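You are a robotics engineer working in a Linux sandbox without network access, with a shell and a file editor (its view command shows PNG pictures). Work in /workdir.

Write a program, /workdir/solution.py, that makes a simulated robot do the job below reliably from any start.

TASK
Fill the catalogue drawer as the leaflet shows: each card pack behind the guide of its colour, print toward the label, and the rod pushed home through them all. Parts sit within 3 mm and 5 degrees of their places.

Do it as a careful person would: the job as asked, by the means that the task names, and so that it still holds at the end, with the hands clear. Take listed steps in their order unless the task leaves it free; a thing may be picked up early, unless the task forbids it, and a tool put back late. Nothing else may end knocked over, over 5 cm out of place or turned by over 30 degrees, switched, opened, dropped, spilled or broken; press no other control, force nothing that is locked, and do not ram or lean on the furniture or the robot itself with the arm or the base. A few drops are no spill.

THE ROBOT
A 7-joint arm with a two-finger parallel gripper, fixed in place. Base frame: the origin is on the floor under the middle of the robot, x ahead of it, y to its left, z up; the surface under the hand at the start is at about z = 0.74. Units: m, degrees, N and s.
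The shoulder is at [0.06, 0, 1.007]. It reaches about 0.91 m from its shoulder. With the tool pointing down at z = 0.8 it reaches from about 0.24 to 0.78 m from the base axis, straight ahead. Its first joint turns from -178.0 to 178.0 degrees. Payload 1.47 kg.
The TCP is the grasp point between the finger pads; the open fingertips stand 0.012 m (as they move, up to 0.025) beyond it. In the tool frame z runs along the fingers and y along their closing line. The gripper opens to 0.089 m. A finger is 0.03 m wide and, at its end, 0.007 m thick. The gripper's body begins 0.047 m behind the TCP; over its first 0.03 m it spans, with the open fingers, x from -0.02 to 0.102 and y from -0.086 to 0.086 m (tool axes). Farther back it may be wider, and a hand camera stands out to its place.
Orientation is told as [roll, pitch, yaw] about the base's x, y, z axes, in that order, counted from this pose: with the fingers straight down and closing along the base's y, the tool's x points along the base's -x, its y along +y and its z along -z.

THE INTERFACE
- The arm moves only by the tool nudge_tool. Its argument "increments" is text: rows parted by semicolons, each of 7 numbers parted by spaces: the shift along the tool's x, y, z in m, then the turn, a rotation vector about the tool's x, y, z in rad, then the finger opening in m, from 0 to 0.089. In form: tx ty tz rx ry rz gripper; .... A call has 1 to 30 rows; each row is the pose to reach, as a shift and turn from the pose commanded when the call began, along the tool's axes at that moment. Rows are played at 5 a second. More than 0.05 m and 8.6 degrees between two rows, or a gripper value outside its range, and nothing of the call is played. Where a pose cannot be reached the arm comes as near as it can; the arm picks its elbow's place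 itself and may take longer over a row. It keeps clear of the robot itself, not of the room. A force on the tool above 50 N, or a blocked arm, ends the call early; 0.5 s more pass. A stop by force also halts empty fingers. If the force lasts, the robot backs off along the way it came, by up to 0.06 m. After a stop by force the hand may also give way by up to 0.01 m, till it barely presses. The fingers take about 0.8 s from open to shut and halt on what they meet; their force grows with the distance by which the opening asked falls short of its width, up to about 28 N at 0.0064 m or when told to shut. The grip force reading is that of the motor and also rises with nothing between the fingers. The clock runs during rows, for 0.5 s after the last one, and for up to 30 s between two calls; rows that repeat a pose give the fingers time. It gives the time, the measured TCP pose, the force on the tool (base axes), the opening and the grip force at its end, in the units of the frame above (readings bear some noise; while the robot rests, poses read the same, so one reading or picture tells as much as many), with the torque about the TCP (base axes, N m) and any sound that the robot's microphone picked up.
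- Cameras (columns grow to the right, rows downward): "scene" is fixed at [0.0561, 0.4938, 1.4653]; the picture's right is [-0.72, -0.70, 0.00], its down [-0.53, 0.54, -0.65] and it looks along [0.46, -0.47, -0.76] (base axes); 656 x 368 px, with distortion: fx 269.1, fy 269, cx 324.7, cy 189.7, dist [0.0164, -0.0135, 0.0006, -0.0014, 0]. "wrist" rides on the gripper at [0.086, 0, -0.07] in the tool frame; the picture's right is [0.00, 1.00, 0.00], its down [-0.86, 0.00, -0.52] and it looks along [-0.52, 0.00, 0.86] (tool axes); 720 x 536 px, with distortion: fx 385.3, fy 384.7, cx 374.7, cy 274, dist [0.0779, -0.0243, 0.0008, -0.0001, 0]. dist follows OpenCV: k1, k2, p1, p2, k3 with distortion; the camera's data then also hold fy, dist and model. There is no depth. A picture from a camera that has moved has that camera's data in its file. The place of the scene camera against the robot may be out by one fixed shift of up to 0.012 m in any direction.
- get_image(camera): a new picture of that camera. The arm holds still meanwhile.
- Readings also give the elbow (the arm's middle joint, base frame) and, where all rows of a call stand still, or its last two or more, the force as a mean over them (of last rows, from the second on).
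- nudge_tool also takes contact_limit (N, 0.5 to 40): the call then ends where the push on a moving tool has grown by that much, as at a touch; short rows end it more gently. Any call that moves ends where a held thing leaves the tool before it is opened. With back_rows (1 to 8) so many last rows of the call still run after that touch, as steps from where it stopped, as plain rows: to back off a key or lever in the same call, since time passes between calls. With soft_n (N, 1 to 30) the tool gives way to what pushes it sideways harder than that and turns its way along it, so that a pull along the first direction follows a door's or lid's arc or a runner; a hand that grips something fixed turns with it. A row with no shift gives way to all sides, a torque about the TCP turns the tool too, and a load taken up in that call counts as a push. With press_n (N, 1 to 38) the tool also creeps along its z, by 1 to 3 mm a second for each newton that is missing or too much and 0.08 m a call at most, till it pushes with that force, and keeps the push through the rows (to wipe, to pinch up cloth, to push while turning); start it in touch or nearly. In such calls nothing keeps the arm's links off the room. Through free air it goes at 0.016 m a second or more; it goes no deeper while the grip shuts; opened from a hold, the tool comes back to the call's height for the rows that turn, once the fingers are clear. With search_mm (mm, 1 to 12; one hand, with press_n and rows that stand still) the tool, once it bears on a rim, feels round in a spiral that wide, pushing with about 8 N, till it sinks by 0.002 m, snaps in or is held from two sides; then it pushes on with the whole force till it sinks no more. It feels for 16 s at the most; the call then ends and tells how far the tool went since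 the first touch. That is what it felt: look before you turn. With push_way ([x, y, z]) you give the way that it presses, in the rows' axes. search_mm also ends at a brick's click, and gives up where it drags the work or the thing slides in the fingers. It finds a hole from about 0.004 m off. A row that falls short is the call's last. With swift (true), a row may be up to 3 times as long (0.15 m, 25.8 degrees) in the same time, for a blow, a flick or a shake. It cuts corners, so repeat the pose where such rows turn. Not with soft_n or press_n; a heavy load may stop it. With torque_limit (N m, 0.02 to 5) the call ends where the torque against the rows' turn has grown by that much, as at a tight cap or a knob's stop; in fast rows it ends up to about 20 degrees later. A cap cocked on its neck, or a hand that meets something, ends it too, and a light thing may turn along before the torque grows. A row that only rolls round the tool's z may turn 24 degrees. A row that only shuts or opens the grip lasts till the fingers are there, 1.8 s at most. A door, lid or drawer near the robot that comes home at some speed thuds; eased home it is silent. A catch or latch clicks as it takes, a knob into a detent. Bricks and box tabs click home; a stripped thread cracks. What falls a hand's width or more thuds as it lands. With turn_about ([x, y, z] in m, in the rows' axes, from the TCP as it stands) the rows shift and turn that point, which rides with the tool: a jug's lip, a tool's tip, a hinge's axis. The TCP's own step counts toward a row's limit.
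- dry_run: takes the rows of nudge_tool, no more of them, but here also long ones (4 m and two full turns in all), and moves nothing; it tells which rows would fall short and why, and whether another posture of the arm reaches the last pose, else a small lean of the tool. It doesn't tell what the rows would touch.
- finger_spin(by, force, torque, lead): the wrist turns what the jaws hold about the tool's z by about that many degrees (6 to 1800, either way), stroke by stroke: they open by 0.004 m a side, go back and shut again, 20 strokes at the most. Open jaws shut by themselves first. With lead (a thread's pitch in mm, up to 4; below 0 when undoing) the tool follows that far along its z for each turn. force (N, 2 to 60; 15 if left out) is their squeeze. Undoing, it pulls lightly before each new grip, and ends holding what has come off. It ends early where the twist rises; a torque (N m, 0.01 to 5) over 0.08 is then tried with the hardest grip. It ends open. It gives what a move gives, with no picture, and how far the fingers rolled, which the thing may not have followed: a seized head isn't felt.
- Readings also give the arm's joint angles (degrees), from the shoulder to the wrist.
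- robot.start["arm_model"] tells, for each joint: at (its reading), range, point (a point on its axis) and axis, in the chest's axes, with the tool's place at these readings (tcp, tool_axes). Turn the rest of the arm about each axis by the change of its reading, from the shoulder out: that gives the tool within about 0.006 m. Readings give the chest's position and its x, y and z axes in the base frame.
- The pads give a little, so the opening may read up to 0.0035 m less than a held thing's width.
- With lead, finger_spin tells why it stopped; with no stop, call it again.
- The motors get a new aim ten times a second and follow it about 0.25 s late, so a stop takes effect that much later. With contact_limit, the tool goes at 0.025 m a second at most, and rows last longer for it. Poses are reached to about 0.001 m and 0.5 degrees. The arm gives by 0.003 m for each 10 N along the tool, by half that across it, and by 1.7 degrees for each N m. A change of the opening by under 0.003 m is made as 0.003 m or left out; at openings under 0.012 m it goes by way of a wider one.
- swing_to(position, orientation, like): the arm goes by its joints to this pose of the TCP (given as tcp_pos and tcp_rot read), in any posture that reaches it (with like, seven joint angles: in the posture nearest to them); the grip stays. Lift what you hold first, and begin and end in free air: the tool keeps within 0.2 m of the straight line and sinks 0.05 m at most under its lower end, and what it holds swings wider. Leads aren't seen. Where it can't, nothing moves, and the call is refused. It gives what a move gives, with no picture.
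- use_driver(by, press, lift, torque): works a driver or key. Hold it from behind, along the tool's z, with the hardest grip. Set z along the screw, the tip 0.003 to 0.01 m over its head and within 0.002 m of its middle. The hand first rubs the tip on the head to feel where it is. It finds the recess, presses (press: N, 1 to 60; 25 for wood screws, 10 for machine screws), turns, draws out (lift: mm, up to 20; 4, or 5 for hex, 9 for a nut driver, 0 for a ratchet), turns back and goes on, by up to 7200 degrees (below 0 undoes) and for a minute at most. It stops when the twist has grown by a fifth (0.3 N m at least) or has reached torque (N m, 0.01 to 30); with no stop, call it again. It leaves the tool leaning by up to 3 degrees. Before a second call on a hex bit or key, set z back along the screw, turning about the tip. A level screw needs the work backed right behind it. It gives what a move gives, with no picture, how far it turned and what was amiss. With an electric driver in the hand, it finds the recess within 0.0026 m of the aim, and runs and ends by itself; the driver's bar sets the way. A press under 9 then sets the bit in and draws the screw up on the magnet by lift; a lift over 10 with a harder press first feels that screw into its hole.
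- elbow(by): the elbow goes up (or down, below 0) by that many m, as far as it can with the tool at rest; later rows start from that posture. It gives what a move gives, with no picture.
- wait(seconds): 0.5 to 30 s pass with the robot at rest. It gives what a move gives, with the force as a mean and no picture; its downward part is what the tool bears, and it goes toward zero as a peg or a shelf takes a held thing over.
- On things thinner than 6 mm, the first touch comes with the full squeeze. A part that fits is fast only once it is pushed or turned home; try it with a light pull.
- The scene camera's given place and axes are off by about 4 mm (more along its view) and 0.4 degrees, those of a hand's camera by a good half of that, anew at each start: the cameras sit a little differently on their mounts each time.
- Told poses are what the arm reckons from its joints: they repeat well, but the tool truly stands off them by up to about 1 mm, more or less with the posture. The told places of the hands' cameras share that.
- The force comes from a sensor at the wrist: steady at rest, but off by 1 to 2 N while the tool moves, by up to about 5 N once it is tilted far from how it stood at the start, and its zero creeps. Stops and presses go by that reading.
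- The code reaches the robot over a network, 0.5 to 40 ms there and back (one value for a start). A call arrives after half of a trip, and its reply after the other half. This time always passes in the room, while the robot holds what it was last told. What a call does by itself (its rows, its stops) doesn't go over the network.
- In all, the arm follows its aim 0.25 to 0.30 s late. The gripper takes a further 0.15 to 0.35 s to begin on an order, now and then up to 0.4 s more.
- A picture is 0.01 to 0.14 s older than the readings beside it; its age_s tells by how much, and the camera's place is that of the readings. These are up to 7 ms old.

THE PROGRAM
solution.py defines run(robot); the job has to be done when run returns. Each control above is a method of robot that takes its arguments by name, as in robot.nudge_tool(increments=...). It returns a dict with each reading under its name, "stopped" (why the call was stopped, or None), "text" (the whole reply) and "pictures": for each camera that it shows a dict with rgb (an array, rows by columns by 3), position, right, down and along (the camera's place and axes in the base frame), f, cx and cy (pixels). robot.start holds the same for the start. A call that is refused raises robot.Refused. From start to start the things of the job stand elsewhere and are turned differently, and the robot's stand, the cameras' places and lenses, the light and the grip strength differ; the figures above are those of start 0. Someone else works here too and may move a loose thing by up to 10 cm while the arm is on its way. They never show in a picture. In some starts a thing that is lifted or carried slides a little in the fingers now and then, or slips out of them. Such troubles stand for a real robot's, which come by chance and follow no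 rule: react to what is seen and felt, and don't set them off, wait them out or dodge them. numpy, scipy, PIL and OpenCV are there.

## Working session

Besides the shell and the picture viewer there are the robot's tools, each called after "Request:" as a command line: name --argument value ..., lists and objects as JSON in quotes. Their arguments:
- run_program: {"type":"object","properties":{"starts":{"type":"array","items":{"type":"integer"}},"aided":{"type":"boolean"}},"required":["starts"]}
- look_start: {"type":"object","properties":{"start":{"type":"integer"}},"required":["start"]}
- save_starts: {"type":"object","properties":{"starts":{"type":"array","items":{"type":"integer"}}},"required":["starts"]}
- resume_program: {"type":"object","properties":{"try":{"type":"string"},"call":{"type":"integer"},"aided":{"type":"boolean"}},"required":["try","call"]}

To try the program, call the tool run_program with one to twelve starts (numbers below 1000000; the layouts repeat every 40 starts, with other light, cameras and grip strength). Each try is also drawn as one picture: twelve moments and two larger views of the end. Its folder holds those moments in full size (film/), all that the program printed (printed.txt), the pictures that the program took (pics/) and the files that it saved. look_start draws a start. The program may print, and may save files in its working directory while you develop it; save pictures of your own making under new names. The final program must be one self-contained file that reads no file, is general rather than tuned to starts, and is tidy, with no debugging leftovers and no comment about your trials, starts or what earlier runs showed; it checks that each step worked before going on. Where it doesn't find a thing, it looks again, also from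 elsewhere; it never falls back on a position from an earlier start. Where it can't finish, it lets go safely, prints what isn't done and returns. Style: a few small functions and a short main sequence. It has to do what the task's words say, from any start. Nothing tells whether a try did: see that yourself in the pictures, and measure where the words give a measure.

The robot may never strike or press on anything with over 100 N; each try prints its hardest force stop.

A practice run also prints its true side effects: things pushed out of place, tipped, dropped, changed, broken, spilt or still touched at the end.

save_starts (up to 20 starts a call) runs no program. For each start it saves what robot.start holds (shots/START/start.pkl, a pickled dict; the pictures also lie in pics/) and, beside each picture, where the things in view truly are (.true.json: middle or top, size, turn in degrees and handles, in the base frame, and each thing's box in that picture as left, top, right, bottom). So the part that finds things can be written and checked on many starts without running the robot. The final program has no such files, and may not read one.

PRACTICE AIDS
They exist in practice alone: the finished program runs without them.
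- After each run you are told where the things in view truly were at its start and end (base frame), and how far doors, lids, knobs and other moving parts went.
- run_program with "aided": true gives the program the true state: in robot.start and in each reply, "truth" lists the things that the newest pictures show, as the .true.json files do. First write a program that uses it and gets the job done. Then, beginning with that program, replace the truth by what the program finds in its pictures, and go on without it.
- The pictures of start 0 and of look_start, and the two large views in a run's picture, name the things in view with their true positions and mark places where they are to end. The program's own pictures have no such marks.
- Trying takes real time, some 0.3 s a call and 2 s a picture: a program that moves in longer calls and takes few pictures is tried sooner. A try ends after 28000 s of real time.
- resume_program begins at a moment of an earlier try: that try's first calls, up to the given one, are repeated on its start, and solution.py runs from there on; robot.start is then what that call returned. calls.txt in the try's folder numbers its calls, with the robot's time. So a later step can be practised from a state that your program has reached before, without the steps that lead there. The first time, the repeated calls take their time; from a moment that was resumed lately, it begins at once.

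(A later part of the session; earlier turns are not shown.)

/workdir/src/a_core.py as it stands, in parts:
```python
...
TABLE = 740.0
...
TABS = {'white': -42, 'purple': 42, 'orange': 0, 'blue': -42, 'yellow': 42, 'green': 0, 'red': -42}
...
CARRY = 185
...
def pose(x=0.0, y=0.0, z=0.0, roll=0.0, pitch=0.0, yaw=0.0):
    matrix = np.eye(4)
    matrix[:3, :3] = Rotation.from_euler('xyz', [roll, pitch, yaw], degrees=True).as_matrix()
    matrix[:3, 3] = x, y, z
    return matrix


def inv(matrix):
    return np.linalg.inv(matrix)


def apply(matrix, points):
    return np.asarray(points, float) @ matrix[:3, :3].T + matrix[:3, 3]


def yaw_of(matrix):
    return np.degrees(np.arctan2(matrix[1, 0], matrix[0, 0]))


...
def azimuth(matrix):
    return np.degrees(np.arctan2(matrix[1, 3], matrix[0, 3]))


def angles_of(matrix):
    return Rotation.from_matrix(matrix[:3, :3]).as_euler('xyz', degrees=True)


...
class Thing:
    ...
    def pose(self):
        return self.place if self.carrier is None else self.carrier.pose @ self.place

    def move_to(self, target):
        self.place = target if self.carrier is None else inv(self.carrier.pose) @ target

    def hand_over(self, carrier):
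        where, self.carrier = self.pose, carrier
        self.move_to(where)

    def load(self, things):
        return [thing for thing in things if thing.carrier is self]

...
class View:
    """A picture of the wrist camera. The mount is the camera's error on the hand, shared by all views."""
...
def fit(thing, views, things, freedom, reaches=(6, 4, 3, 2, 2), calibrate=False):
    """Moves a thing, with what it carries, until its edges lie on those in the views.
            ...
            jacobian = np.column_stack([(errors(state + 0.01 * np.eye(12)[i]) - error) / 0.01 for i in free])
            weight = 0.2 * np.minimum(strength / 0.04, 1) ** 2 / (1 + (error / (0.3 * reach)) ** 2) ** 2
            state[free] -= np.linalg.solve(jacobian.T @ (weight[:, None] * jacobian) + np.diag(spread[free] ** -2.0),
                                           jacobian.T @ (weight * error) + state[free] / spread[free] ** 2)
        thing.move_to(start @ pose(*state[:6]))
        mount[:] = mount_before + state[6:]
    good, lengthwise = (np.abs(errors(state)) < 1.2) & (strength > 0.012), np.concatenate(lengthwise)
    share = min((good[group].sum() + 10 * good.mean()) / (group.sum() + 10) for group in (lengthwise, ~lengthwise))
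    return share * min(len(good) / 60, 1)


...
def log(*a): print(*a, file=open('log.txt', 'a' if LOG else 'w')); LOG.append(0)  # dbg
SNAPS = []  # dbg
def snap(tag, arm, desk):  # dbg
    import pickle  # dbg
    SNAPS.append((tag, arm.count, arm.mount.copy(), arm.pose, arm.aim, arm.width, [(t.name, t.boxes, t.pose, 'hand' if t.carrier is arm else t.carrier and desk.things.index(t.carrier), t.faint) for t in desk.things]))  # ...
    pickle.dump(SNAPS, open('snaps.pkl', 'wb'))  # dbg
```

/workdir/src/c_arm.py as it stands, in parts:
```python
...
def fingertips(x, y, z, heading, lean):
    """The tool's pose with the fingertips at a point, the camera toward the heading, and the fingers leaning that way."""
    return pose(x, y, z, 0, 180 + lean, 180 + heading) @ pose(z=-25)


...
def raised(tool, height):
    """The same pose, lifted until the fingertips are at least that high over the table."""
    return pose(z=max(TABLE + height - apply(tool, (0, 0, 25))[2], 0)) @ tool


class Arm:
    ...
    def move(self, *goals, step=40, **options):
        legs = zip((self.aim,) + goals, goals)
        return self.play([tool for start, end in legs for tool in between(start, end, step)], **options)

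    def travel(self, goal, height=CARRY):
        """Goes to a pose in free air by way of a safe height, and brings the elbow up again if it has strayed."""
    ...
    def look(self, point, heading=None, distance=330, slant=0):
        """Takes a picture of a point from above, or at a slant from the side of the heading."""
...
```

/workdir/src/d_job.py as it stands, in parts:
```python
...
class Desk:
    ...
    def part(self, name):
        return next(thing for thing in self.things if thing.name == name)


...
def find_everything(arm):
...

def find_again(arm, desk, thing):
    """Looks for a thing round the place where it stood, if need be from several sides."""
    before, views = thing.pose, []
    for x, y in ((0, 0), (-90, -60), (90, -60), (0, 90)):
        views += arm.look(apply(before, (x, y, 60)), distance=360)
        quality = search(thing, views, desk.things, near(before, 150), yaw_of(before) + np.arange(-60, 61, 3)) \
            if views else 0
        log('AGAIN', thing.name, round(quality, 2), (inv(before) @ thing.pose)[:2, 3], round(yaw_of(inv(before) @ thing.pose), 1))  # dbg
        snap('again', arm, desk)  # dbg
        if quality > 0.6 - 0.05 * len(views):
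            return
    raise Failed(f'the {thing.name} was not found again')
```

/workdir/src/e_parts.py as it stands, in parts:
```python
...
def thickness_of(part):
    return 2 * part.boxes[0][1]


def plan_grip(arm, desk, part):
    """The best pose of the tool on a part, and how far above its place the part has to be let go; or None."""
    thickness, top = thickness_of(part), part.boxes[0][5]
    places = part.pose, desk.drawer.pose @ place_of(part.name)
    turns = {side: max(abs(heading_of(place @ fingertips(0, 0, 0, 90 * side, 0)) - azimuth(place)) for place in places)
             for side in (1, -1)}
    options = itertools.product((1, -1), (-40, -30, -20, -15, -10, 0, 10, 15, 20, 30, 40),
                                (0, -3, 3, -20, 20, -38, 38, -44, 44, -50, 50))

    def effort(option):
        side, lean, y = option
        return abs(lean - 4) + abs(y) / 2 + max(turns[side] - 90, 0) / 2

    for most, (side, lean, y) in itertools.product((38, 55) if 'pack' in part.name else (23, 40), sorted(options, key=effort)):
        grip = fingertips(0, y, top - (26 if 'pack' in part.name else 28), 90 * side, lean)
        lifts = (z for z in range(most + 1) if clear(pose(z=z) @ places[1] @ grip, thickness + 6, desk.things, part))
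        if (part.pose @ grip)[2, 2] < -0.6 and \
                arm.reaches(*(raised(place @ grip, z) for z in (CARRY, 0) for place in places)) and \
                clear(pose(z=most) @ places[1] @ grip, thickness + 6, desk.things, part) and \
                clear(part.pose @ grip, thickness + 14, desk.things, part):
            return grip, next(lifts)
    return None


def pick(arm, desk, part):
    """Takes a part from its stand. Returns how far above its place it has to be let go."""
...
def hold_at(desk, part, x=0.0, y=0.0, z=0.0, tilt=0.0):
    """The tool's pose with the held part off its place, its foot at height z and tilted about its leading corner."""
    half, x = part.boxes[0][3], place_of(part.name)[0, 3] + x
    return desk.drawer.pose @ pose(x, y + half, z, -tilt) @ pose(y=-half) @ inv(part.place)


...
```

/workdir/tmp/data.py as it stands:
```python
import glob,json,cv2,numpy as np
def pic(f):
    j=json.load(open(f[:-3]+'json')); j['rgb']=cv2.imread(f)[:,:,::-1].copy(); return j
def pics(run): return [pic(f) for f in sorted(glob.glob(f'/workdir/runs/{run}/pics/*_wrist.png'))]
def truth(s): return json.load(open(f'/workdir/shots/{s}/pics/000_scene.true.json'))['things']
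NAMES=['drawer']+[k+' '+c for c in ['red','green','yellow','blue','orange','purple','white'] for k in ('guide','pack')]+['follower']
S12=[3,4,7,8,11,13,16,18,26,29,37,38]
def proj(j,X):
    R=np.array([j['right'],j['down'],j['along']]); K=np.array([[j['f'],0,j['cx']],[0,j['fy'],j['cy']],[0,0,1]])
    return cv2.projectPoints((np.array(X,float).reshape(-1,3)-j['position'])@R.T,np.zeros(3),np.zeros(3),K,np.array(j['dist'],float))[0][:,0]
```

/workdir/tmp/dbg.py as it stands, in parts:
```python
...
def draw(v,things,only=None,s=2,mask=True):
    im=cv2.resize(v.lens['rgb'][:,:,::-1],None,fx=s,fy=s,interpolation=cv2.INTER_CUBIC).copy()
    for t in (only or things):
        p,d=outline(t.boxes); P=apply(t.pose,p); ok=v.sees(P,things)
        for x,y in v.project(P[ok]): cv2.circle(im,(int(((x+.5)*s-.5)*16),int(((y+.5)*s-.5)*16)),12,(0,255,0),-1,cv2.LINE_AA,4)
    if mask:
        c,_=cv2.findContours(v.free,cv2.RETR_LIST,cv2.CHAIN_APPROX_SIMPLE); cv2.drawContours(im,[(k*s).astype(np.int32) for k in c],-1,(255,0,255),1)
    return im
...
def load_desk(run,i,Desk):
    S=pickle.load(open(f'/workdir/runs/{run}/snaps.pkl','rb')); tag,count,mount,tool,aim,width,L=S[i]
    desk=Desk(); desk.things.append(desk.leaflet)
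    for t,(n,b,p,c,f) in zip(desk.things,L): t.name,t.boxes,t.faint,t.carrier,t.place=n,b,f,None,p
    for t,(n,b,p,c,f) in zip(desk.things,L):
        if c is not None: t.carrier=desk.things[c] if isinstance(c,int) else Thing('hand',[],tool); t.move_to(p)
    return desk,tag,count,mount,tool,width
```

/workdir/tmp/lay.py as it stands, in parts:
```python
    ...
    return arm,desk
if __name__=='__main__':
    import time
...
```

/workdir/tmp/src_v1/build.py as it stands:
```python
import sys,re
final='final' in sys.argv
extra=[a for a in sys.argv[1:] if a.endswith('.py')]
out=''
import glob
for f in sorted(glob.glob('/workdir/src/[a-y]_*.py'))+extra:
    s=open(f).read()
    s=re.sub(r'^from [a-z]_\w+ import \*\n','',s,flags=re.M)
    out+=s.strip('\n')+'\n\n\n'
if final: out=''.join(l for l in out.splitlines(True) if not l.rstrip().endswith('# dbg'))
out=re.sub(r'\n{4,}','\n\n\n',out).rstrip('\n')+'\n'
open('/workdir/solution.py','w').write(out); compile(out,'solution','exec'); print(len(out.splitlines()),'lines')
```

```bash
cd /workdir/tmp && cat > t23.py <<'E'
from dbg import *
from e_parts import *
ims=[]
for run,tag,nth in (('021_start136','purple pack',1),('021_start122','purple pack',2),('021_start126','orange pack',1),('021_start69','green pack',1)):
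    S=pickle.load(open(f'/workdir/runs/{run}/snaps.pkl','rb')); i=[k for k,s in enumerate(S) if s[0]==tag][nth]
    desk,tag,count,mount,tool,width=load_desk(run,i,Desk); v=View(pics(run)[count],mount,width); part=desk.part(tag)
    im=draw(v,desk.things,[part],s=1.5)[:,330:780]; held=part.place
    for sh in [(0, y + 1.2 * roll, 0, roll) for roll in (0, -5, 5, -10, 10) for y in (0, -6, 6)]:
        part.place=held@pose(*sh); q=fit(part,[v],desk.things,(1,4,3,3,0,0.5),reaches=(12,8,4,3)); e=inv(held)@part.place
        print(run,sh[1:],round(q,2),e[:3,3],angles_of(e))
    ims.append(im)
cv2.imwrite('a.png',np.hstack(ims))
E
python t23.py | awk 'NR%15<=5 && NR%15>0 || NR%15==8|| NR%15==11'
```

```text
021_start136 (0.0, 0, 0) 0.49 [ 0.34  0.09 -0.48] [-0.26  0.    0.01]
021_start136 (-6.0, 0, 0) 0.19 [ 0.34 -6.24 -0.44] [-0.03  0.   -0.01]
021_start136 (6.0, 0, 0) 0.2 [ 0.34  6.08 -0.46] [-0.2   0.    0.02]
021_start136 (-6.0, 0, -5) 0.45 [ 0.33 -4.42  1.97] [-4.   -0.   -0.03]
021_start136 (-12.0, 0, -5) 0.19 [  0.32 -12.05   1.7 ] [-3.2  -0.   -0.04]
021_start136 (0.0, 0, 5) 0.19 [ 0.29 -0.92 -2.84] [ 3.45  0.01 -0.08]
021_start136 (-18.0, 0, -10) 0.07 [  0.29 -17.82   3.31] [-7.26 -0.01 -0.05]
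021_start122 (0.0, 0, 0) 0.28 [0.11 0.77 2.89] [-0.56  0.    0.1 ]
021_start122 (-6.0, 0, 0) 0.59 [ 0.08 -5.61  2.56] [-0.11  0.    0.05]
021_start122 (6.0, 0, 0) 0.28 [0.1  6.06 2.79] [-0.21  0.    0.13]
021_start122 (-6.0, 0, -5) 0.4 [ 0.01 -3.05  5.12] [-4.76 -0.01 -0.09]
021_start122 (-12.0, 0, -5) 0.65 [  0.03 -10.     5.01] [-4.12 -0.01 -0.07]
021_start122 (0.0, 0, 5) 0.43 [-0.02 -0.42  0.79] [ 4.49 -0.    0.  ]
021_start122 (-18.0, 0, -10) 0.31 [ -0.04 -17.4    6.98] [-6.09 -0.03 -0.15]
021_start126 (0.0, 0, 0) 0.68 [ 0.1  -4.3  -3.95] [-3.93  0.    0.03]
021_start126 (-6.0, 0, 0) 0.68 [ 0.09 -4.98 -4.29] [-3.32  0.    0.02]
021_start126 (6.0, 0, 0) 0.36 [ 0.09  5.29 -4.82] [-3.34  0.    0.02]
021_start126 (-6.0, 0, -5) 0.48 [ 0.12 -5.76 -3.52] [-5.02  0.01  0.09]
021_start126 (-12.0, 0, -5) 0.43 [  0.09 -13.77  -2.66] [-5.36  0.    0.05]
021_start126 (0.0, 0, 5) 0.19 [-0.6  -1.28 -0.23] [ 3.72 -0.02  0.17]
021_start126 (-18.0, 0, -10) 0.3 [  0.09 -17.85  -0.88] [-8.11 -0.   -0.  ]
021_start69 (0.0, 0, 0) 0.23 [-0.04 -2.66 -0.21] [-0.07 -0.   -0.04]
021_start69 (-6.0, 0, 0) 0.21 [-0.15 -4.   -0.58] [-0.44  0.   -0.09]
021_start69 (6.0, 0, 0) 0.19 [ 0.06 -0.97  0.03] [1.19 0.   0.01]
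021_start69 (-6.0, 0, -5) 0.37 [ 0.02 -5.64 -0.65] [-5.19 -0.01 -0.09]
021_start69 (-12.0, 0, -5) 0.14 [ -0.28 -12.68  -4.89] [-8.08  0.    0.05]
021_start69 (0.0, 0, 5) 0.43 [-0.23 -1.34 -0.73] [ 5.4   0.01 -0.08]
021_start69 (-18.0, 0, -10) 0.35 [ -0.22 -15.51  -5.26] [-12.63  -0.02  -0.13]
```

View /workdir/tmp/a.png

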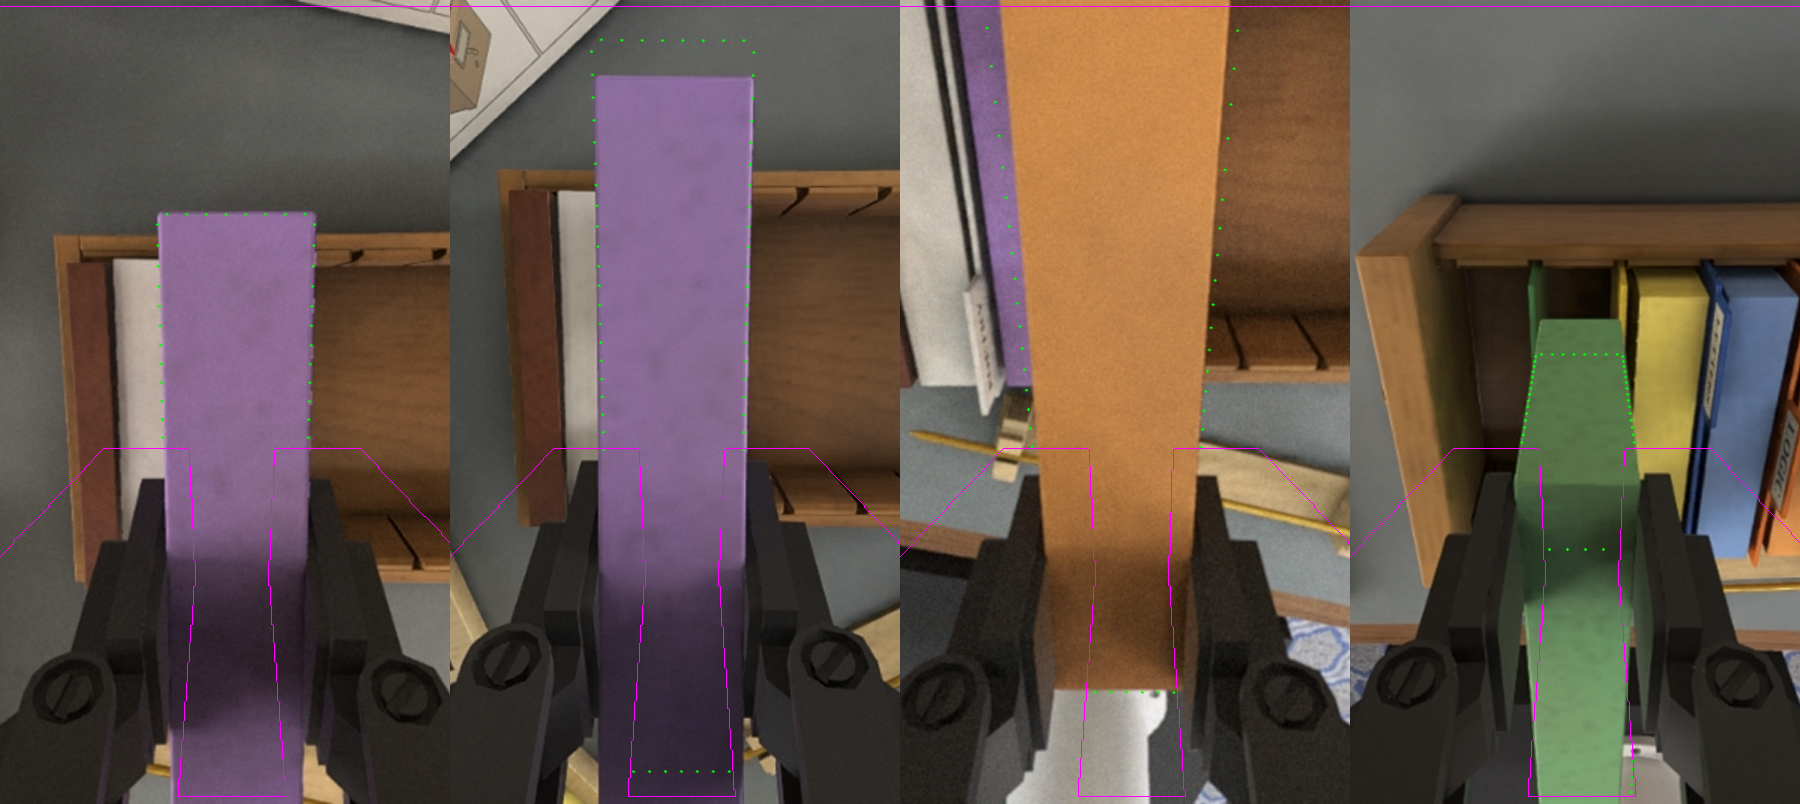

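```bash
cd /workdir && cat > tmp/placed.py <<'E'
import sys,re,glob,numpy as np
R=[]
for d in [d for b in sys.argv[1:] for d in glob.glob(f'/workdir/runs/{b}_*')]:
    for l in open(d+'/log.txt'):
        if ' grip ' in l: name=l.split(' grip')[0]; lift=int(l.split('lift')[1].split()[0])
        if 'placed' in l:
            v=[float(x) for x in re.findall(r'-?\d+\.?\d*',l)]; R.append((name,lift,*v))
for kind,lo,hi in (('pack',0,20),('pack',20,30),('pack',30,40),('guide',0,20),('guide',20,40),('follower',0,40)):
    A=np.array([r[2:] for r in R if kind in r[0] and lo<=r[1]<hi and r[2]>0.5])
    if len(A): print(kind,lo,hi,len(A),'mean',A.mean(0).round(1),'sd',A.std(0).round(1),'max',np.abs(A).max(0), np.sort(A[:,1])[[0,1,2,-3,-2,-1]] if len(A)>3 else '')
E
python tmp/placed.py 020 021
```

```text
pack 0 20 27 mean [ 1.  -0.   0.   0.3 -0.   0.   0.1] sd [0.  0.5 0.5 0.4 0.1 0.1 0.4] max [1.  0.9 1.  1.3 0.3 0.2 1. ] [-0.9 -0.9 -0.8  0.6  0.7  0.8]
pack 20 30 33 mean [ 1.  -0.  -0.1  0.2  0.   0.   0.1] sd [0.  0.5 0.5 0.5 0.1 0.1 0.3] max [1.  1.3 1.1 1.4 0.3 0.4 0.9] [-1.3 -0.9 -0.9  0.7  1.   1.1]
pack 30 40 20 mean [ 1.  -0.2  0.2 -0.1 -0.1 -0.   0.1] sd [0.  0.7 0.4 0.3 0.1 0.1 0.4] max [1.  1.6 0.9 0.6 0.5 0.2 1.3] [-1.6 -1.1 -0.7  0.8  1.   1.4]
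guide 0 20 78 mean [ 0.8  0.   0.1  0.2  0.  -0.1 -0. ] sd [0.1 0.2 0.3 0.3 0.1 0.1 0.1] max [0.96 0.5  0.7  0.8  0.3  0.3  0.4 ] [-0.5 -0.5 -0.4  0.4  0.4  0.5]
guide 20 40 10 mean [ 0.9 -0.2  0.2 -0.1  0.1  0.2  0.1] sd [0.1 0.2 0.1 0.2 0.1 0.1 0.1] max [0.94 0.6  0.4  0.5  0.2  0.3  0.2 ] [-0.6 -0.6 -0.4  0.   0.1  0.1]
follower 0 40 16 mean [ 0.7  0.2 -0.2 -0.5  0.  -0.   0. ] sd [0.1 0.5 0.5 0.4 0.2 0.1 0.2] max [0.85 1.2  1.2  1.2  0.5  0.3  0.6 ] [-0.7 -0.3 -0.2  0.8  0.9  1.2]
```

```bash
cd /workdir/src && python - <<'E'
def sub(f,a,b,n=1):
    s=open(f).read(); assert s.count(a)>=1,(f,a); open(f,'w').write(s.replace(a,b))
sub('a_core.py',"min(len(good) / 60, 1)","min(len(good) / 30, 1)")
s=open('e_parts.py').read()
a=s.index("    for most, (side, lean, y) in"); b=s.index("        lifts = (z for z")
s=s[:a]+"""    for depth, (side, lean, y) in itertools.product((27, 19, 11), sorted(options, key=effort)):
        grip = fingertips(0, y, top - depth, 90 * side, lean)
"""+s[b:]
s=s.replace("range(most + 1)","range(37)").replace("pose(z=most)","pose(z=36)")
open('e_parts.py','w').write(s)
sub('d_job.py','''def find_again(''','''def look_around(arm, point):
    """Pictures of a place from up to four sides."""
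    frame = pose(*point[:2], TABLE + 40, yaw=azimuth(pose(*point)))
    return [view for x, y in ((0, -150), (-120, 0), (0, 150), (50, 0))
            for view in arm.look(apply(frame, (x, y, 0)), yaw_of(frame), distance=310)]


def find_again(''')
E
cat > ../tmp/stress.py <<'E'
class Slippery:
    """Practice only: opens the fingers in the middle of a carry."""
    def __init__(self, robot, seed):
        self.robot, self.rng, self.left, self.width = robot, np.random.default_rng(seed), None, 0.089
    def __getattr__(self, name):
        return getattr(self.robot, name)
    def nudge_tool(self, increments, **options):
        rows = [r.split() for r in increments.split(';')]
        moving = any(abs(float(v)) > 1e-4 for v in rows[-1][:3])
        if self.left is not None and float(rows[0][6]) == 0 and self.width > 0.001 and moving:
            if self.left < len(rows) or options:
                k = 0 if options else self.left
                self.left = None
                rows = (rows + [rows[-1]] * 3)[:k + 4]
                rows = [r[:6] + ['%.4f' % (self.width + 0.01) if i >= k else '0'] for i, r in enumerate(rows)]
                self.robot.nudge_tool(increments=';'.join(' '.join(r) for r in rows))
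                state = self.robot.nudge_tool(increments='0 0 0 0 0 0 0;0 0 0 0 0 0 0')
                state['stopped'] = 'forced release'; self.width = state['width']
                return state
            self.left -= len(rows)
        state = self.robot.nudge_tool(increments=increments, **options)
        self.width = state['width']
        return state
E
cat > ../tmp/x6.py <<'E'
def run(robot):
    import pickle
    robot = Slippery(robot, int(robot.start['tcp_pos'][0] * 1e4))
    arm = Arm(robot)
    desk = find_everything(arm)
    snap('survey', arm, desk)
    rng = robot.rng
    colours = list(rng.permutation(list(TABS)))
    names = [colours[0] + ' guide', colours[1] + ' pack', colours[2] + ' guide', colours[3] + ' pack' if rng.random() < .7 else 'follower']
    out = []
    for name in names:
        part = desk.part(name)
        try:
            lift = pick(arm, desk, part)
            robot.left = int(rng.integers(0, 14))
            k = robot.left
            arm.travel(raised(hold_at(desk, part), CARRY))
            arm.move(pose(z=-20) @ arm.aim, contact_limit=5)
        except Dropped:
            part.hand_over(None)
            snap('dropped', arm, desk)
            arm.grip(thickness_of(part) + 14)
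            n = arm.count
            views = look_around(arm, part.pose[:3, 3])
            t = robot.get_image(camera='scene').get('truth')
            out.append((name, k, len(SNAPS) - 1, n + 1, arm.count + 1, {t.name: t.colour for t in desk.things}, t))
            pickle.dump(out, open('drops.pkl', 'wb'))
            part.move_to(pose(0, 0, 0))
        except Failed as f:
            print(name, f)
            arm.grip(30)
E
python build.py ../tmp/stress.py ../tmp/x6.py; cd ../tmp; python lay.py 2>&1 | cut -c1-150 | tr '\n' ';'
```

```text
1215 lines
0 (0, 0, 0) 0.1  lean 0 lift 34;1 ('drawer', 0, 0, 2, 10) (0, 0, 15) 0.3  lean 10 lift 32;2 ('drawer', 0, -10, -18, 10) (0, 0, 0) 0.5  lean 30 lift 32;3 ('drawer', 0, 0, 4, 10) (0, 0, 30) 0.4  lean 15 lift 34;4 ('drawer', 0, 0, 12, 10) (0, 0, 0) 0.2  lean 0 lift 34;5 (0, 0, 15) 0.1  lean 10 lift 32;6 ('drawer', 0, 0, 20, 10) (0, 0, 0) 0.4  lean 0 lift 34;7 ('drawer', 0, 0, 14, 5) (0, 0, 15) 0.3  lean 30 lift 32;8 ('drawer', 0, 0, 12, 10) (0, 0, 0) 0.2  lean 0 lift 34;9 ('drawer', 0, 0, 14, 10) (0, 0, 0) 0.2  lean 0 lift 34;10 (0, 0, 0) 0.1  lean 20 lift 36;11 ('drawer', 0, 0, 12, 10) ('guide ', -10, -10, -16, 14) (0, 0, 30) 27.0  lean 40 lift 34;12 ('drawer', 0, 0, 4, 10) (0, 0, 0) 0.2  lean 0 lift 34;13 (0, 0, 15) 0.1  lean 0 lift 34;14 ('drawer', -10, 10, -6, 7) (20, 0, 15) 7.6  lean 20 lift 32;15 ('drawer', 0, 0, 24, 10) (0, 0, 0) 0.5  lean 30 lift 32;16 ('drawer', 0, 0, -14, 9) ('guide ', 0, 0, -6, 20) (20, 0, 15) 14.0  lean 30 lift 36;17 (0, 0, 15) 0.1  lean 10 lift 32;18 ('drawer', -10, 0, -26, 10) ('guide ', 0, 0, -18, 18) (20, 15, -15) 28.0  lean 15 lift 32;19 ('drawer', 0, 0, 4, 10) (0, 0, 30) 0.4  lean 10 lift 32;20 ('drawer', 0, 0, 6, 10) (0, 0, 15) 0.3  lean 0 lift 34;21 ('drawer', 0, 0, 4, 10) (0, 0, 15) 0.3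  lean 15 lift 32;22 ('drawer', 0, 0, 8, 10) (0, 0, 0) 0.2  lean 10 lift 32;23 ('drawer', 0, 0, 20, 10) (0, 0, 0) 0.4  lean 0 lift 34;24 ('drawer', 0, 0, 8, 10) (0, 0, 0) 0.2  lean 10 lift 32;25 ('drawer', 0, 0, 6, 10) (0, 0, 0) 0.2  lean 0 lift 34;26 ('drawer', -20, 10, 4, 7) ('guide ', 20, -30, -2, 7) (20, 0, 15) 24.8  lean 10 lift 32;27 (0, 0, 0) 0.1  lean 0 lift 34;28 (0, 0, 15) 0.1  lean 0 lift 34;29 ('pack s', -10, 30, 0, 15) (0, 0, 0) 1.5  lean 0 lift 34;30 (0, 0, 15) 0.1  lean 10 lift 32;31 ('drawer', 0, 0, 6, 10) (0, 0, 0) 0.2  lean 0 lift 34;32 ('drawer', 0, 0, 20, 10) (0, 0, 30) 0.7  lean 15 lift 32;33 (0, 0, 15) 0.2  lean 20 lift 36;34 (0, 0, 0) 0.1  lean 0 lift 34;35 ('drawer', 0, 0, -22, 10) (0, 0, 0) 0.4  lean 0 lift 34;36 ('drawer', 0, 0, 4, 10) (0, 0, 0) 0.2  lean 10 lift 32;37 (0, 0, 15) 0.2  lean 20 lift 36;38 (0, 0, 15) 0.2  lean 30 lift 36;39 ('drawer', 0, -10, -26, 10) (0, 0, 0) 0.8  lean 10 lift 32;
```

Request:
run_program --starts '[3,4,7,8,13,37,20,31]' --aided true

```text
start 3: the program ran to its end; ended at 233 s after 153 calls; force stops 0; side effects: none; picture: runs/022_start3/film.png
truly, at the start (base frame, m): catalogue drawer middle [0.63, -0.039, 0.787], turned -75.0 degrees; guide card middle [0.561, -0.371, 0.793], turned -118.0 degrees; card pack middle [0.678, 0.31, 0.783], turned -108.0 degrees; guide card middle [0.511, -0.467, 0.793], turned -118.0 degrees; card pack middle [0.421, 0.357, 0.783], turned -90.0 degrees; guide card middle [0.612, -0.276, 0.793], turned -118.0 degrees; card pack middle [0.421, 0.189, 0.783], turned -90.0 degrees; guide card middle [0.544, -0.403, 0.793], turned -118.0 degrees; card pack middle [0.66, 0.257, 0.783], turned -108.0 degrees; guide card middle [0.595, -0.308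, 0.793], turned -118.0 degrees; card pack middle [0.421, 0.245, 0.783], turned -90.0 degrees; guide card middle [0.528, -0.435, 0.793], turned -118.0 degrees; card pack middle [0.695, 0.364, 0.783], turned -108.0 degrees; guide card middle [0.578, -0.339, 0.793], turned -118.0 degrees; card pack middle [0.421, 0.301, 0.783], turned -90.0 degrees; follower block middle [0.643, 0.204, 0.785], turned -108.0 degrees
truly, at the end (base frame, m): catalogue drawer middle [0.63, -0.039, 0.787], turned -75.0 degrees; guide card middle [0.567, -0.307, 0.808], turned -118.0 degrees; card pack middle [0.678, 0.31, 0.783], turned -108.0 degrees; guide card middle [0.511, -0.467, 0.793], turned -118.0 degrees; card pack middle [0.424, 0.357, 0.783], turned -90.0 degrees; guide card middle [0.611, -0.276, 0.793], turned -118.0 degrees; card pack middle [0.423, 0.19, 0.783], turned -90.0 degrees; guide card middle [0.594, -0.189, 0.785], turned -94.0 degrees; card pack middle [0.66, 0.257, 0.783], turned -108.0 degrees; guide card middle [0.595, -0.306, 0.793], turned -118.0 degrees; card pack middle [0.421, 0.245, 0.783], turned -90.0 degrees; guide card middle [0.528, -0.435, 0.793], turned -118.0 degrees; card pack middle [0.695, 0.364, 0.783], turned -108.0 degrees; guide card middle [0.577, -0.34, 0.793], turned -118.0 degrees; card pack middle [0.421, 0.301, 0.783], turned -90.0 degrees; follower block middle [0.643, 0.204, 0.785], turned -108.0 degrees

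start 4: the program ran to its end; ended at 226 s after 155 calls; force stops 0; side effects: none; picture: runs/022_start4/film.png
truly, at the start (base frame, m): catalogue drawer middle [0.57, -0.052, 0.787], turned -102.0 degrees; guide card middle [0.449, -0.413, 0.793], turned -99.0 degrees; card pack middle [0.618, 0.29, 0.783], turned -84.0 degrees; guide card middle [0.433, -0.52, 0.793], turned -99.0 degrees; card pack middle [0.375, 0.346, 0.783], turned -85.0 degrees; guide card middle [0.466, -0.306, 0.793], turned -99.0 degrees; card pack middle [0.389, 0.179, 0.783], turned -85.0 degrees; guide card middle [0.444, -0.449, 0.793], turned -99.0 degrees; card pack middle [0.625, 0.235, 0.783], turned -84.0 degrees; guide card middle [0.46, -0.342, 0.793], turned -99.0 degrees; card pack middle [0.384, 0.235, 0.783], turned -85.0 degrees; guide card middle [0.438, -0.484, 0.793], turned -99.0 degrees; card pack middle [0.612, 0.346, 0.783], turned -84.0 degrees; guide card middle [0.455, -0.378, 0.793], turned -99.0 degrees; card pack middle [0.379, 0.29, 0.783], turned -85.0 degrees; follower block middle [0.631, 0.179, 0.785], turned -84.0 degrees
truly, at the end (base frame, m): catalogue drawer middle [0.569, -0.052, 0.787], turned -102.0 degrees; guide card middle [0.449, -0.413, 0.793], turned -99.0 degrees; card pack middle [0.618, 0.29, 0.783], turned -84.0 degrees; guide card middle [0.424, -0.574, 0.755], turned 81.0 degrees; card pack middle [0.375, 0.346, 0.783], turned -85.0 degrees; guide card middle [0.564, -0.09, 0.825], turned -102.0 degrees; card pack middle [0.389, 0.179, 0.783], turned -85.0 degrees; guide card middle [0.444, -0.449, 0.793], turned -99.0 degrees; card pack middle [0.625, 0.235, 0.783], turned -84.0 degrees; guide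 card middle [0.46, -0.342, 0.793], turned -99.0 degrees; card pack middle [0.384, 0.235, 0.783], turned -85.0 degrees; guide card middle [0.438, -0.485, 0.793], turned -99.0 degrees; card pack middle [0.612, 0.346, 0.783], turned -84.0 degrees; guide card middle [0.455, -0.378, 0.793], turned -99.0 degrees; card pack middle [0.548, 0.01, 0.8], turned 168.0 degrees; follower block middle [0.595, 0.071, 0.793], turned -101.0 degrees

start 7: the program ran to its end; ended at 220 s after 146 calls; force stops 0; side effects: none; picture: runs/022_start7/film.png
truly, at the start (base frame, m): catalogue drawer middle [0.71, 0.016, 0.787], turned -108.0 degrees; guide card middle [0.548, -0.348, 0.793], turned -112.0 degrees; card pack middle [0.668, 0.388, 0.783], turned -99.0 degrees; guide card middle [0.508, -0.449, 0.793], turned -112.0 degrees; card pack middle [0.478, 0.444, 0.783], turned -92.0 degrees; guide card middle [0.588, -0.248, 0.793], turned -112.0 degrees; card pack middle [0.472, 0.276, 0.783], turned -92.0 degrees; guide card middle [0.534, -0.382, 0.793], turned -112.0 degrees; card pack middle [0.659, 0.333, 0.783], turned -99.0 degrees; guide card middle [0.574, -0.281, 0.793], turned -112.0 degrees; card pack middle [0.474, 0.332, 0.783], turned -92.0 degrees; guide card middle [0.521, -0.415, 0.793], turned -112.0 degrees; card pack middle [0.677, 0.444, 0.783], turned -99.0 degrees; guide card middle [0.561, -0.315, 0.793], turned -112.0 degrees; card pack middle [0.476, 0.388, 0.783], turned -92.0 degrees; follower block middle [0.65, 0.278, 0.785], turned -99.0 degrees
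truly, at the end (base frame, m): catalogue drawer middle [0.71, 0.015, 0.787], turned -108.0 degrees; guide card middle [0.547, -0.349, 0.793], turned -112.0 degrees; card pack middle [0.683, -0.028, 0.807], turned -125.0 degrees; guide card middle [0.507, -0.449, 0.793], turned -112.0 degrees; card pack middle [0.478, 0.444, 0.783], turned -92.0 degrees; guide card middle [0.588, -0.249, 0.793], turned -112.0 degrees; card pack middle [0.472, 0.276, 0.783], turned -92.0 degrees; guide card middle [0.534, -0.382, 0.793], turned -112.0 degrees; card pack middle [0.662, 0.364, 0.77], turned 82.0 degrees; guide card middle [0.575, -0.282, 0.793], turned -112.0 degrees; card pack middle [0.474, 0.332, 0.783], turned -92.0 degrees; guide card middle [0.521, -0.416, 0.793], turned -112.0 degrees; card pack middle [0.677, 0.444, 0.783], turned -99.0 degrees; guide card middle [0.577, -0.181, 0.777], turned -98.0 degrees; card pack middle [0.476, 0.388, 0.783], turned -92.0 degrees; follower block middle [0.65, 0.278, 0.785], turned -99.0 degrees

start 8: the program ran to its end; ended at 236 s after 154 calls; force stops 0; side effects: none; picture: runs/022_start8/film.png
truly, at the start (base frame, m): catalogue drawer middle [0.557, 0.019, 0.787], turned -109.0 degrees; guide card middle [0.395, -0.37, 0.793], turned -81.0 degrees; card pack middle [0.548, 0.369, 0.783], turned -84.0 degrees; guide card middle [0.411, -0.477, 0.793], turned -81.0 degrees; card pack middle [0.334, 0.441, 0.783], turned -85.0 degrees; guide card middle [0.378, -0.263, 0.793], turned -81.0 degrees; card pack middle [0.349, 0.273, 0.783], turned -85.0 degrees; guide card middle [0.4, -0.406, 0.793], turned -81.0 degrees; card pack middle [0.554, 0.313, 0.783], turned -84.0 degrees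; guide card middle [0.383, -0.299, 0.793], turned -81.0 degrees; card pack middle [0.344, 0.329, 0.783], turned -85.0 degrees; guide card middle [0.406, -0.441, 0.793], turned -81.0 degrees; card pack middle [0.542, 0.424, 0.783], turned -84.0 degrees; guide card middle [0.389, -0.334, 0.793], turned -81.0 degrees; card pack middle [0.339, 0.385, 0.783], turned -85.0 degrees; follower block middle [0.56, 0.257, 0.785], turned -84.0 degrees
truly, at the end (base frame, m): catalogue drawer middle [0.557, 0.019, 0.787], turned -109.0 degrees; guide card middle [0.394, -0.369, 0.793], turned -81.0 degrees; card pack middle [0.548, 0.369, 0.783], turned -84.0 degrees; guide card middle [0.513, -0.121, 0.784], turned -103.0 degrees; card pack middle [0.334, 0.441, 0.783], turned -85.0 degrees; guide card middle [0.378, -0.262, 0.793], turned -81.0 degrees; card pack middle [0.381, 0.193, 0.752], turned 94.0 degrees; guide card middle [0.4, -0.405, 0.793], turned -81.0 degrees; card pack middle [0.554, 0.313, 0.783], turned -84.0 degrees; guide card middle [0.546, 0.045, 0.785], turned -14.0 degrees; card pack middle [0.344, 0.329, 0.783], turned -85.0 degrees; guide card middle [0.406, -0.44, 0.793], turned -81.0 degrees; card pack middle [0.542, 0.424, 0.783], turned -84.0 degrees; guide card middle [0.389, -0.334, 0.793], turned -81.0 degrees; card pack middle [0.568, 0.088, 0.795], turned 179.0 degrees; follower block middle [0.56, 0.257, 0.785], turned -84.0 degrees

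start 13: the program ran to its end; ended at 230 s after 150 calls; force stops 0; side effects: none; picture: runs/022_start13/film.png
truly, at the start (base frame, m): catalogue drawer middle [0.576, -0.085, 0.787], turned -80.0 degrees; guide card middle [0.425, -0.422, 0.793], turned -106.0 degrees; card pack middle [0.598, 0.259, 0.783], turned -60.0 degrees; guide card middle [0.396, -0.526, 0.793], turned -106.0 degrees; card pack middle [0.389, 0.331, 0.783], turned -91.0 degrees; guide card middle [0.455, -0.318, 0.793], turned -106.0 degrees; card pack middle [0.388, 0.163, 0.783], turned -91.0 degrees; guide card middle [0.415, -0.456, 0.793], turned -106.0 degrees; card pack middle [0.626, 0.211, 0.783], turned -60.0 degrees; guide card middle [0.445, -0.353, 0.793], turned -106.0 degrees; card pack middle [0.388, 0.219, 0.783], turned -91.0 degrees; guide card middle [0.405, -0.491, 0.793], turned -106.0 degrees; card pack middle [0.569, 0.307, 0.783], turned -60.0 degrees; guide card middle [0.435, -0.387, 0.793], turned -106.0 degrees; card pack middle [0.389, 0.275, 0.783], turned -91.0 degrees; follower block middle [0.654, 0.162, 0.785], turned -60.0 degrees
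truly, at the end (base frame, m): catalogue drawer middle [0.576, -0.085, 0.787], turned -80.0 degrees; guide card middle [0.425, -0.423, 0.793], turned -106.0 degrees; card pack middle [0.598, 0.259, 0.783], turned -60.0 degrees; guide card middle [0.395, -0.527, 0.793], turned -106.0 degrees; card pack middle [0.425, 0.248, 0.795], turned -90.0 degrees; guide card middle [0.455, -0.319, 0.793], turned -106.0 degrees; card pack middle [0.584, -0.108, 0.826], turned -80.0 degrees; guide card middle [0.415, -0.457, 0.793], turned -106.0 degrees; card pack middle [0.626, 0.211, 0.783], turned -60.0 degrees; guide card middle [0.479, -0.239, 0.741], turned 67.0 degrees; card pack middle [0.388, 0.219, 0.783], turned -91.0 degrees; guide card middle [0.58, -0.108, 0.777], turned 10.0 degrees; card pack middle [0.569, 0.307, 0.783], turned -60.0 degrees; guide card middle [0.435, -0.388, 0.793], turned -106.0 degrees; card pack middle [0.389, 0.275, 0.783], turned -90.0 degrees; follower block middle [0.654, 0.162, 0.785], turned -60.0 degrees

start 37: the program ran to its end; ended at 332 s after 209 calls; force stops 0; side effects: none; picture: runs/022_start37/film.png
truly, at the start (base frame, m): catalogue drawer middle [0.523, 0.305, 0.787], turned -38.0 degrees; guide card middle [0.697, 0.023, 0.793], turned -31.0 degrees; card pack middle [0.333, 0.665, 0.783], turned -61.0 degrees; guide card middle [0.79, -0.032, 0.793], turned -31.0 degrees; card pack middle [0.096, 0.541, 0.783], turned -46.0 degrees; guide card middle [0.603, 0.077, 0.793], turned -31.0 degrees; card pack middle [0.214, 0.42, 0.783], turned -46.0 degrees; guide card middle [0.728, 0.004, 0.793], turned -31.0 degrees; card pack middle [0.36, 0.616, 0.783], turned -61.0 degrees;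 guide card middle [0.634, 0.059, 0.793], turned -31.0 degrees; card pack middle [0.174, 0.46, 0.783], turned -46.0 degrees; guide card middle [0.759, -0.014, 0.793], turned -31.0 degrees; card pack middle [0.306, 0.714, 0.783], turned -61.0 degrees; guide card middle [0.666, 0.041, 0.793], turned -31.0 degrees; card pack middle [0.135, 0.501, 0.783], turned -46.0 degrees; follower block middle [0.388, 0.567, 0.785], turned -61.0 degrees
truly, at the end (base frame, m): catalogue drawer middle [0.523, 0.305, 0.787], turned -38.0 degrees; guide card middle [0.698, 0.021, 0.793], turned -31.0 degrees; card pack middle [0.333, 0.665, 0.783], turned -61.0 degrees; guide card middle [0.79, -0.033, 0.793], turned -31.0 degrees; card pack middle [0.096, 0.541, 0.783], turned -46.0 degrees; guide card middle [0.604, 0.077, 0.793], turned -31.0 degrees; card pack middle [0.199, 0.433, 0.777], turned -46.0 degrees; guide card middle [0.728, 0.004, 0.793], turned -31.0 degrees; card pack middle [0.354, 0.629, 0.786], turned -61.0 degrees; guide card middle [0.635, 0.059, 0.793], turned -31.0 degrees; card pack middle [0.166, 0.469, 0.785], turned -46.0 degrees; guide card middle [0.478, 0.319, 0.784], turned 52.0 degrees; card pack middle [0.306, 0.714, 0.783], turned -61.0 degrees; guide card middle [0.687, 0.03, 0.809], turned -31.0 degrees; card pack middle [0.135, 0.501, 0.783], turned -46.0 degrees; follower block middle [0.388, 0.567, 0.785], turned -61.0 degrees

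start 20: the program ran to its end; ended at 235 s after 155 calls; force stops 0; side effects: none; picture: runs/022_start20/film.png
truly, at the start (base frame, m): catalogue drawer middle [0.574, -0.055, 0.787], turned -84.0 degrees; guide card middle [0.521, -0.375, 0.793], turned -72.0 degrees; card pack middle [0.592, 0.325, 0.783], turned -69.0 degrees; guide card middle [0.554, -0.478, 0.793], turned -72.0 degrees; card pack middle [0.381, 0.362, 0.783], turned -81.0 degrees; guide card middle [0.488, -0.272, 0.793], turned -72.0 degrees; card pack middle [0.406, 0.196, 0.783], turned -81.0 degrees; guide card middle [0.532, -0.409, 0.793], turned -72.0 degrees; card pack middle [0.612, 0.273, 0.783], turned -69.0 degrees; guide card middle [0.499, -0.306, 0.793], turned -72.0 degrees; card pack middle [0.398, 0.252, 0.783], turned -81.0 degrees; guide card middle [0.543, -0.444, 0.793], turned -72.0 degrees; card pack middle [0.573, 0.378, 0.783], turned -69.0 degrees; guide card middle [0.51, -0.341, 0.793], turned -72.0 degrees; card pack middle [0.389, 0.307, 0.783], turned -81.0 degrees; follower block middle [0.632, 0.22, 0.785], turned -69.0 degrees
truly, at the end (base frame, m): catalogue drawer middle [0.574, -0.055, 0.787], turned -84.0 degrees; guide card middle [0.646, -0.286, 0.741], turned -66.0 degrees; card pack middle [0.592, 0.325, 0.783], turned -69.0 degrees; guide card middle [0.554, -0.478, 0.793], turned -72.0 degrees; card pack middle [0.381, 0.363, 0.783], turned -81.0 degrees; guide card middle [0.564, -0.076, 0.785], turned 6.0 degrees; card pack middle [0.406, 0.196, 0.783], turned -81.0 degrees; guide card middle [0.532, -0.41, 0.793], turned -72.0 degrees; card pack middle [0.612, 0.273, 0.783], turned -69.0 degrees; guide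 card middle [0.498, -0.305, 0.793], turned -72.0 degrees; card pack middle [0.415, 0.26, 0.77], turned 158.0 degrees; guide card middle [0.543, -0.444, 0.793], turned -72.0 degrees; card pack middle [0.58, 0.364, 0.791], turned -69.0 degrees; guide card middle [0.51, -0.341, 0.793], turned -72.0 degrees; card pack middle [0.389, 0.307, 0.783], turned -80.0 degrees; follower block middle [0.632, 0.22, 0.785], turned -69.0 degrees

start 31: the program ran to its end; ended at 234 s after 153 calls; force stops 0; side effects: cc pack1 on the floor; picture: runs/022_start31/film.png
truly, at the start (base frame, m): catalogue drawer middle [0.541, -0.002, 0.787], turned -98.0 degrees; guide card middle [0.385, -0.35, 0.793], turned -75.0 degrees; card pack middle [0.552, 0.337, 0.783], turned -86.0 degrees; guide card middle [0.412, -0.455, 0.793], turned -75.0 degrees; card pack middle [0.358, 0.444, 0.783], turned -91.0 degrees; guide card middle [0.357, -0.246, 0.793], turned -75.0 degrees; card pack middle [0.354, 0.276, 0.783], turned -91.0 degrees; guide card middle [0.394, -0.385, 0.793], turned -75.0 degrees; card pack middle [0.556, 0.281, 0.783], turned -86.0 degrees; guide card middle [0.366, -0.281, 0.793], turned -75.0 degrees; card pack middle [0.355, 0.332, 0.783], turned -91.0 degrees; guide card middle [0.403, -0.42, 0.793], turned -75.0 degrees; card pack middle [0.549, 0.393, 0.783], turned -86.0 degrees; guide card middle [0.376, -0.315, 0.793], turned -75.0 degrees; card pack middle [0.357, 0.388, 0.783], turned -91.0 degrees; follower block middle [0.559, 0.225, 0.785], turned -86.0 degrees
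truly, at the end (base frame, m): catalogue drawer middle [0.541, -0.002, 0.787], turned -98.0 degrees; guide card middle [0.516, -0.079, 0.822], turned 82.0 degrees; card pack middle [0.552, 0.337, 0.783], turned -86.0 degrees; guide card middle [0.413, -0.454, 0.793], turned -75.0 degrees; card pack middle [0.318, 0.655, 0.012], turned 79.0 degrees; guide card middle [0.536, -0.039, 0.801], turned -98.0 degrees; card pack middle [0.354, 0.276, 0.783], turned -91.0 degrees; guide card middle [0.394, -0.385, 0.793], turned -75.0 degrees; card pack middle [0.556, 0.281, 0.783], turned -86.0 degrees; guide card middle [0.366, -0.28, 0.793], turned -75.0 degrees; card pack middle [0.355, 0.332, 0.783], turned -91.0 degrees; guide card middle [0.403, -0.42, 0.793], turned -75.0 degrees; card pack middle [0.549, 0.393, 0.783], turned -86.0 degrees; guide card middle [0.375, -0.315, 0.793], turned -75.0 degrees; card pack middle [0.357, 0.388, 0.783], turned -91.0 degrees; follower block middle [0.552, 0.076, 0.761], turned 74.0 degrees
```

```bash
cd /workdir/tmp && cat > drops.py <<'E'
from dbg import *
from d_job import Desk
def cases(batch):
    for f in sorted(glob.glob(f'/workdir/runs/{batch}_*/drops.pkl')):
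        run=f.split('/')[-2]; P=pics(run)
        for name,k,i,a,b,col,t in pickle.load(open(f,'rb')):
            desk,tag,count,mount,tool,width=load_desk(run,i,Desk)
            for th in desk.things: th.colour=col[th.name]
            yield run,name,k,desk,[View(p,mount) for p in P[a:b]],t
if __name__=='__main__':
    ims=[]
    for run,name,k,desk,V,t in cases('022'):
        v=V[min(1,len(V)-1)]; im=cv2.resize(v.lens['rgb'][:400,110:610,::-1],None,fx=.56,fy=.56,interpolation=cv2.INTER_AREA).copy()
        cv2.putText(im,f'{run[9:]} {name} {k} n{len(V)}',(3,14),0,0.5,(0,0,255),2); ims.append(im)
    while len(ims)%7: ims.append(ims[0]*0)
    cv2.imwrite('a.png',np.vstack([np.hstack(ims[i:i+7]) for i in range(0,len(ims),7)])); print(t and t[0] if isinstance(t,list) else t)
E
python drops.py | cut -c1-600
```

```text
{'name': 'catalogue drawer', 'centre': [0.557, 0.019, 0.787], 'size': [0.289, 0.156, 0.094], 'yaw': -109.0, 'tilt': 0, 'foot_top_z': [0.74, 0.834]}
```

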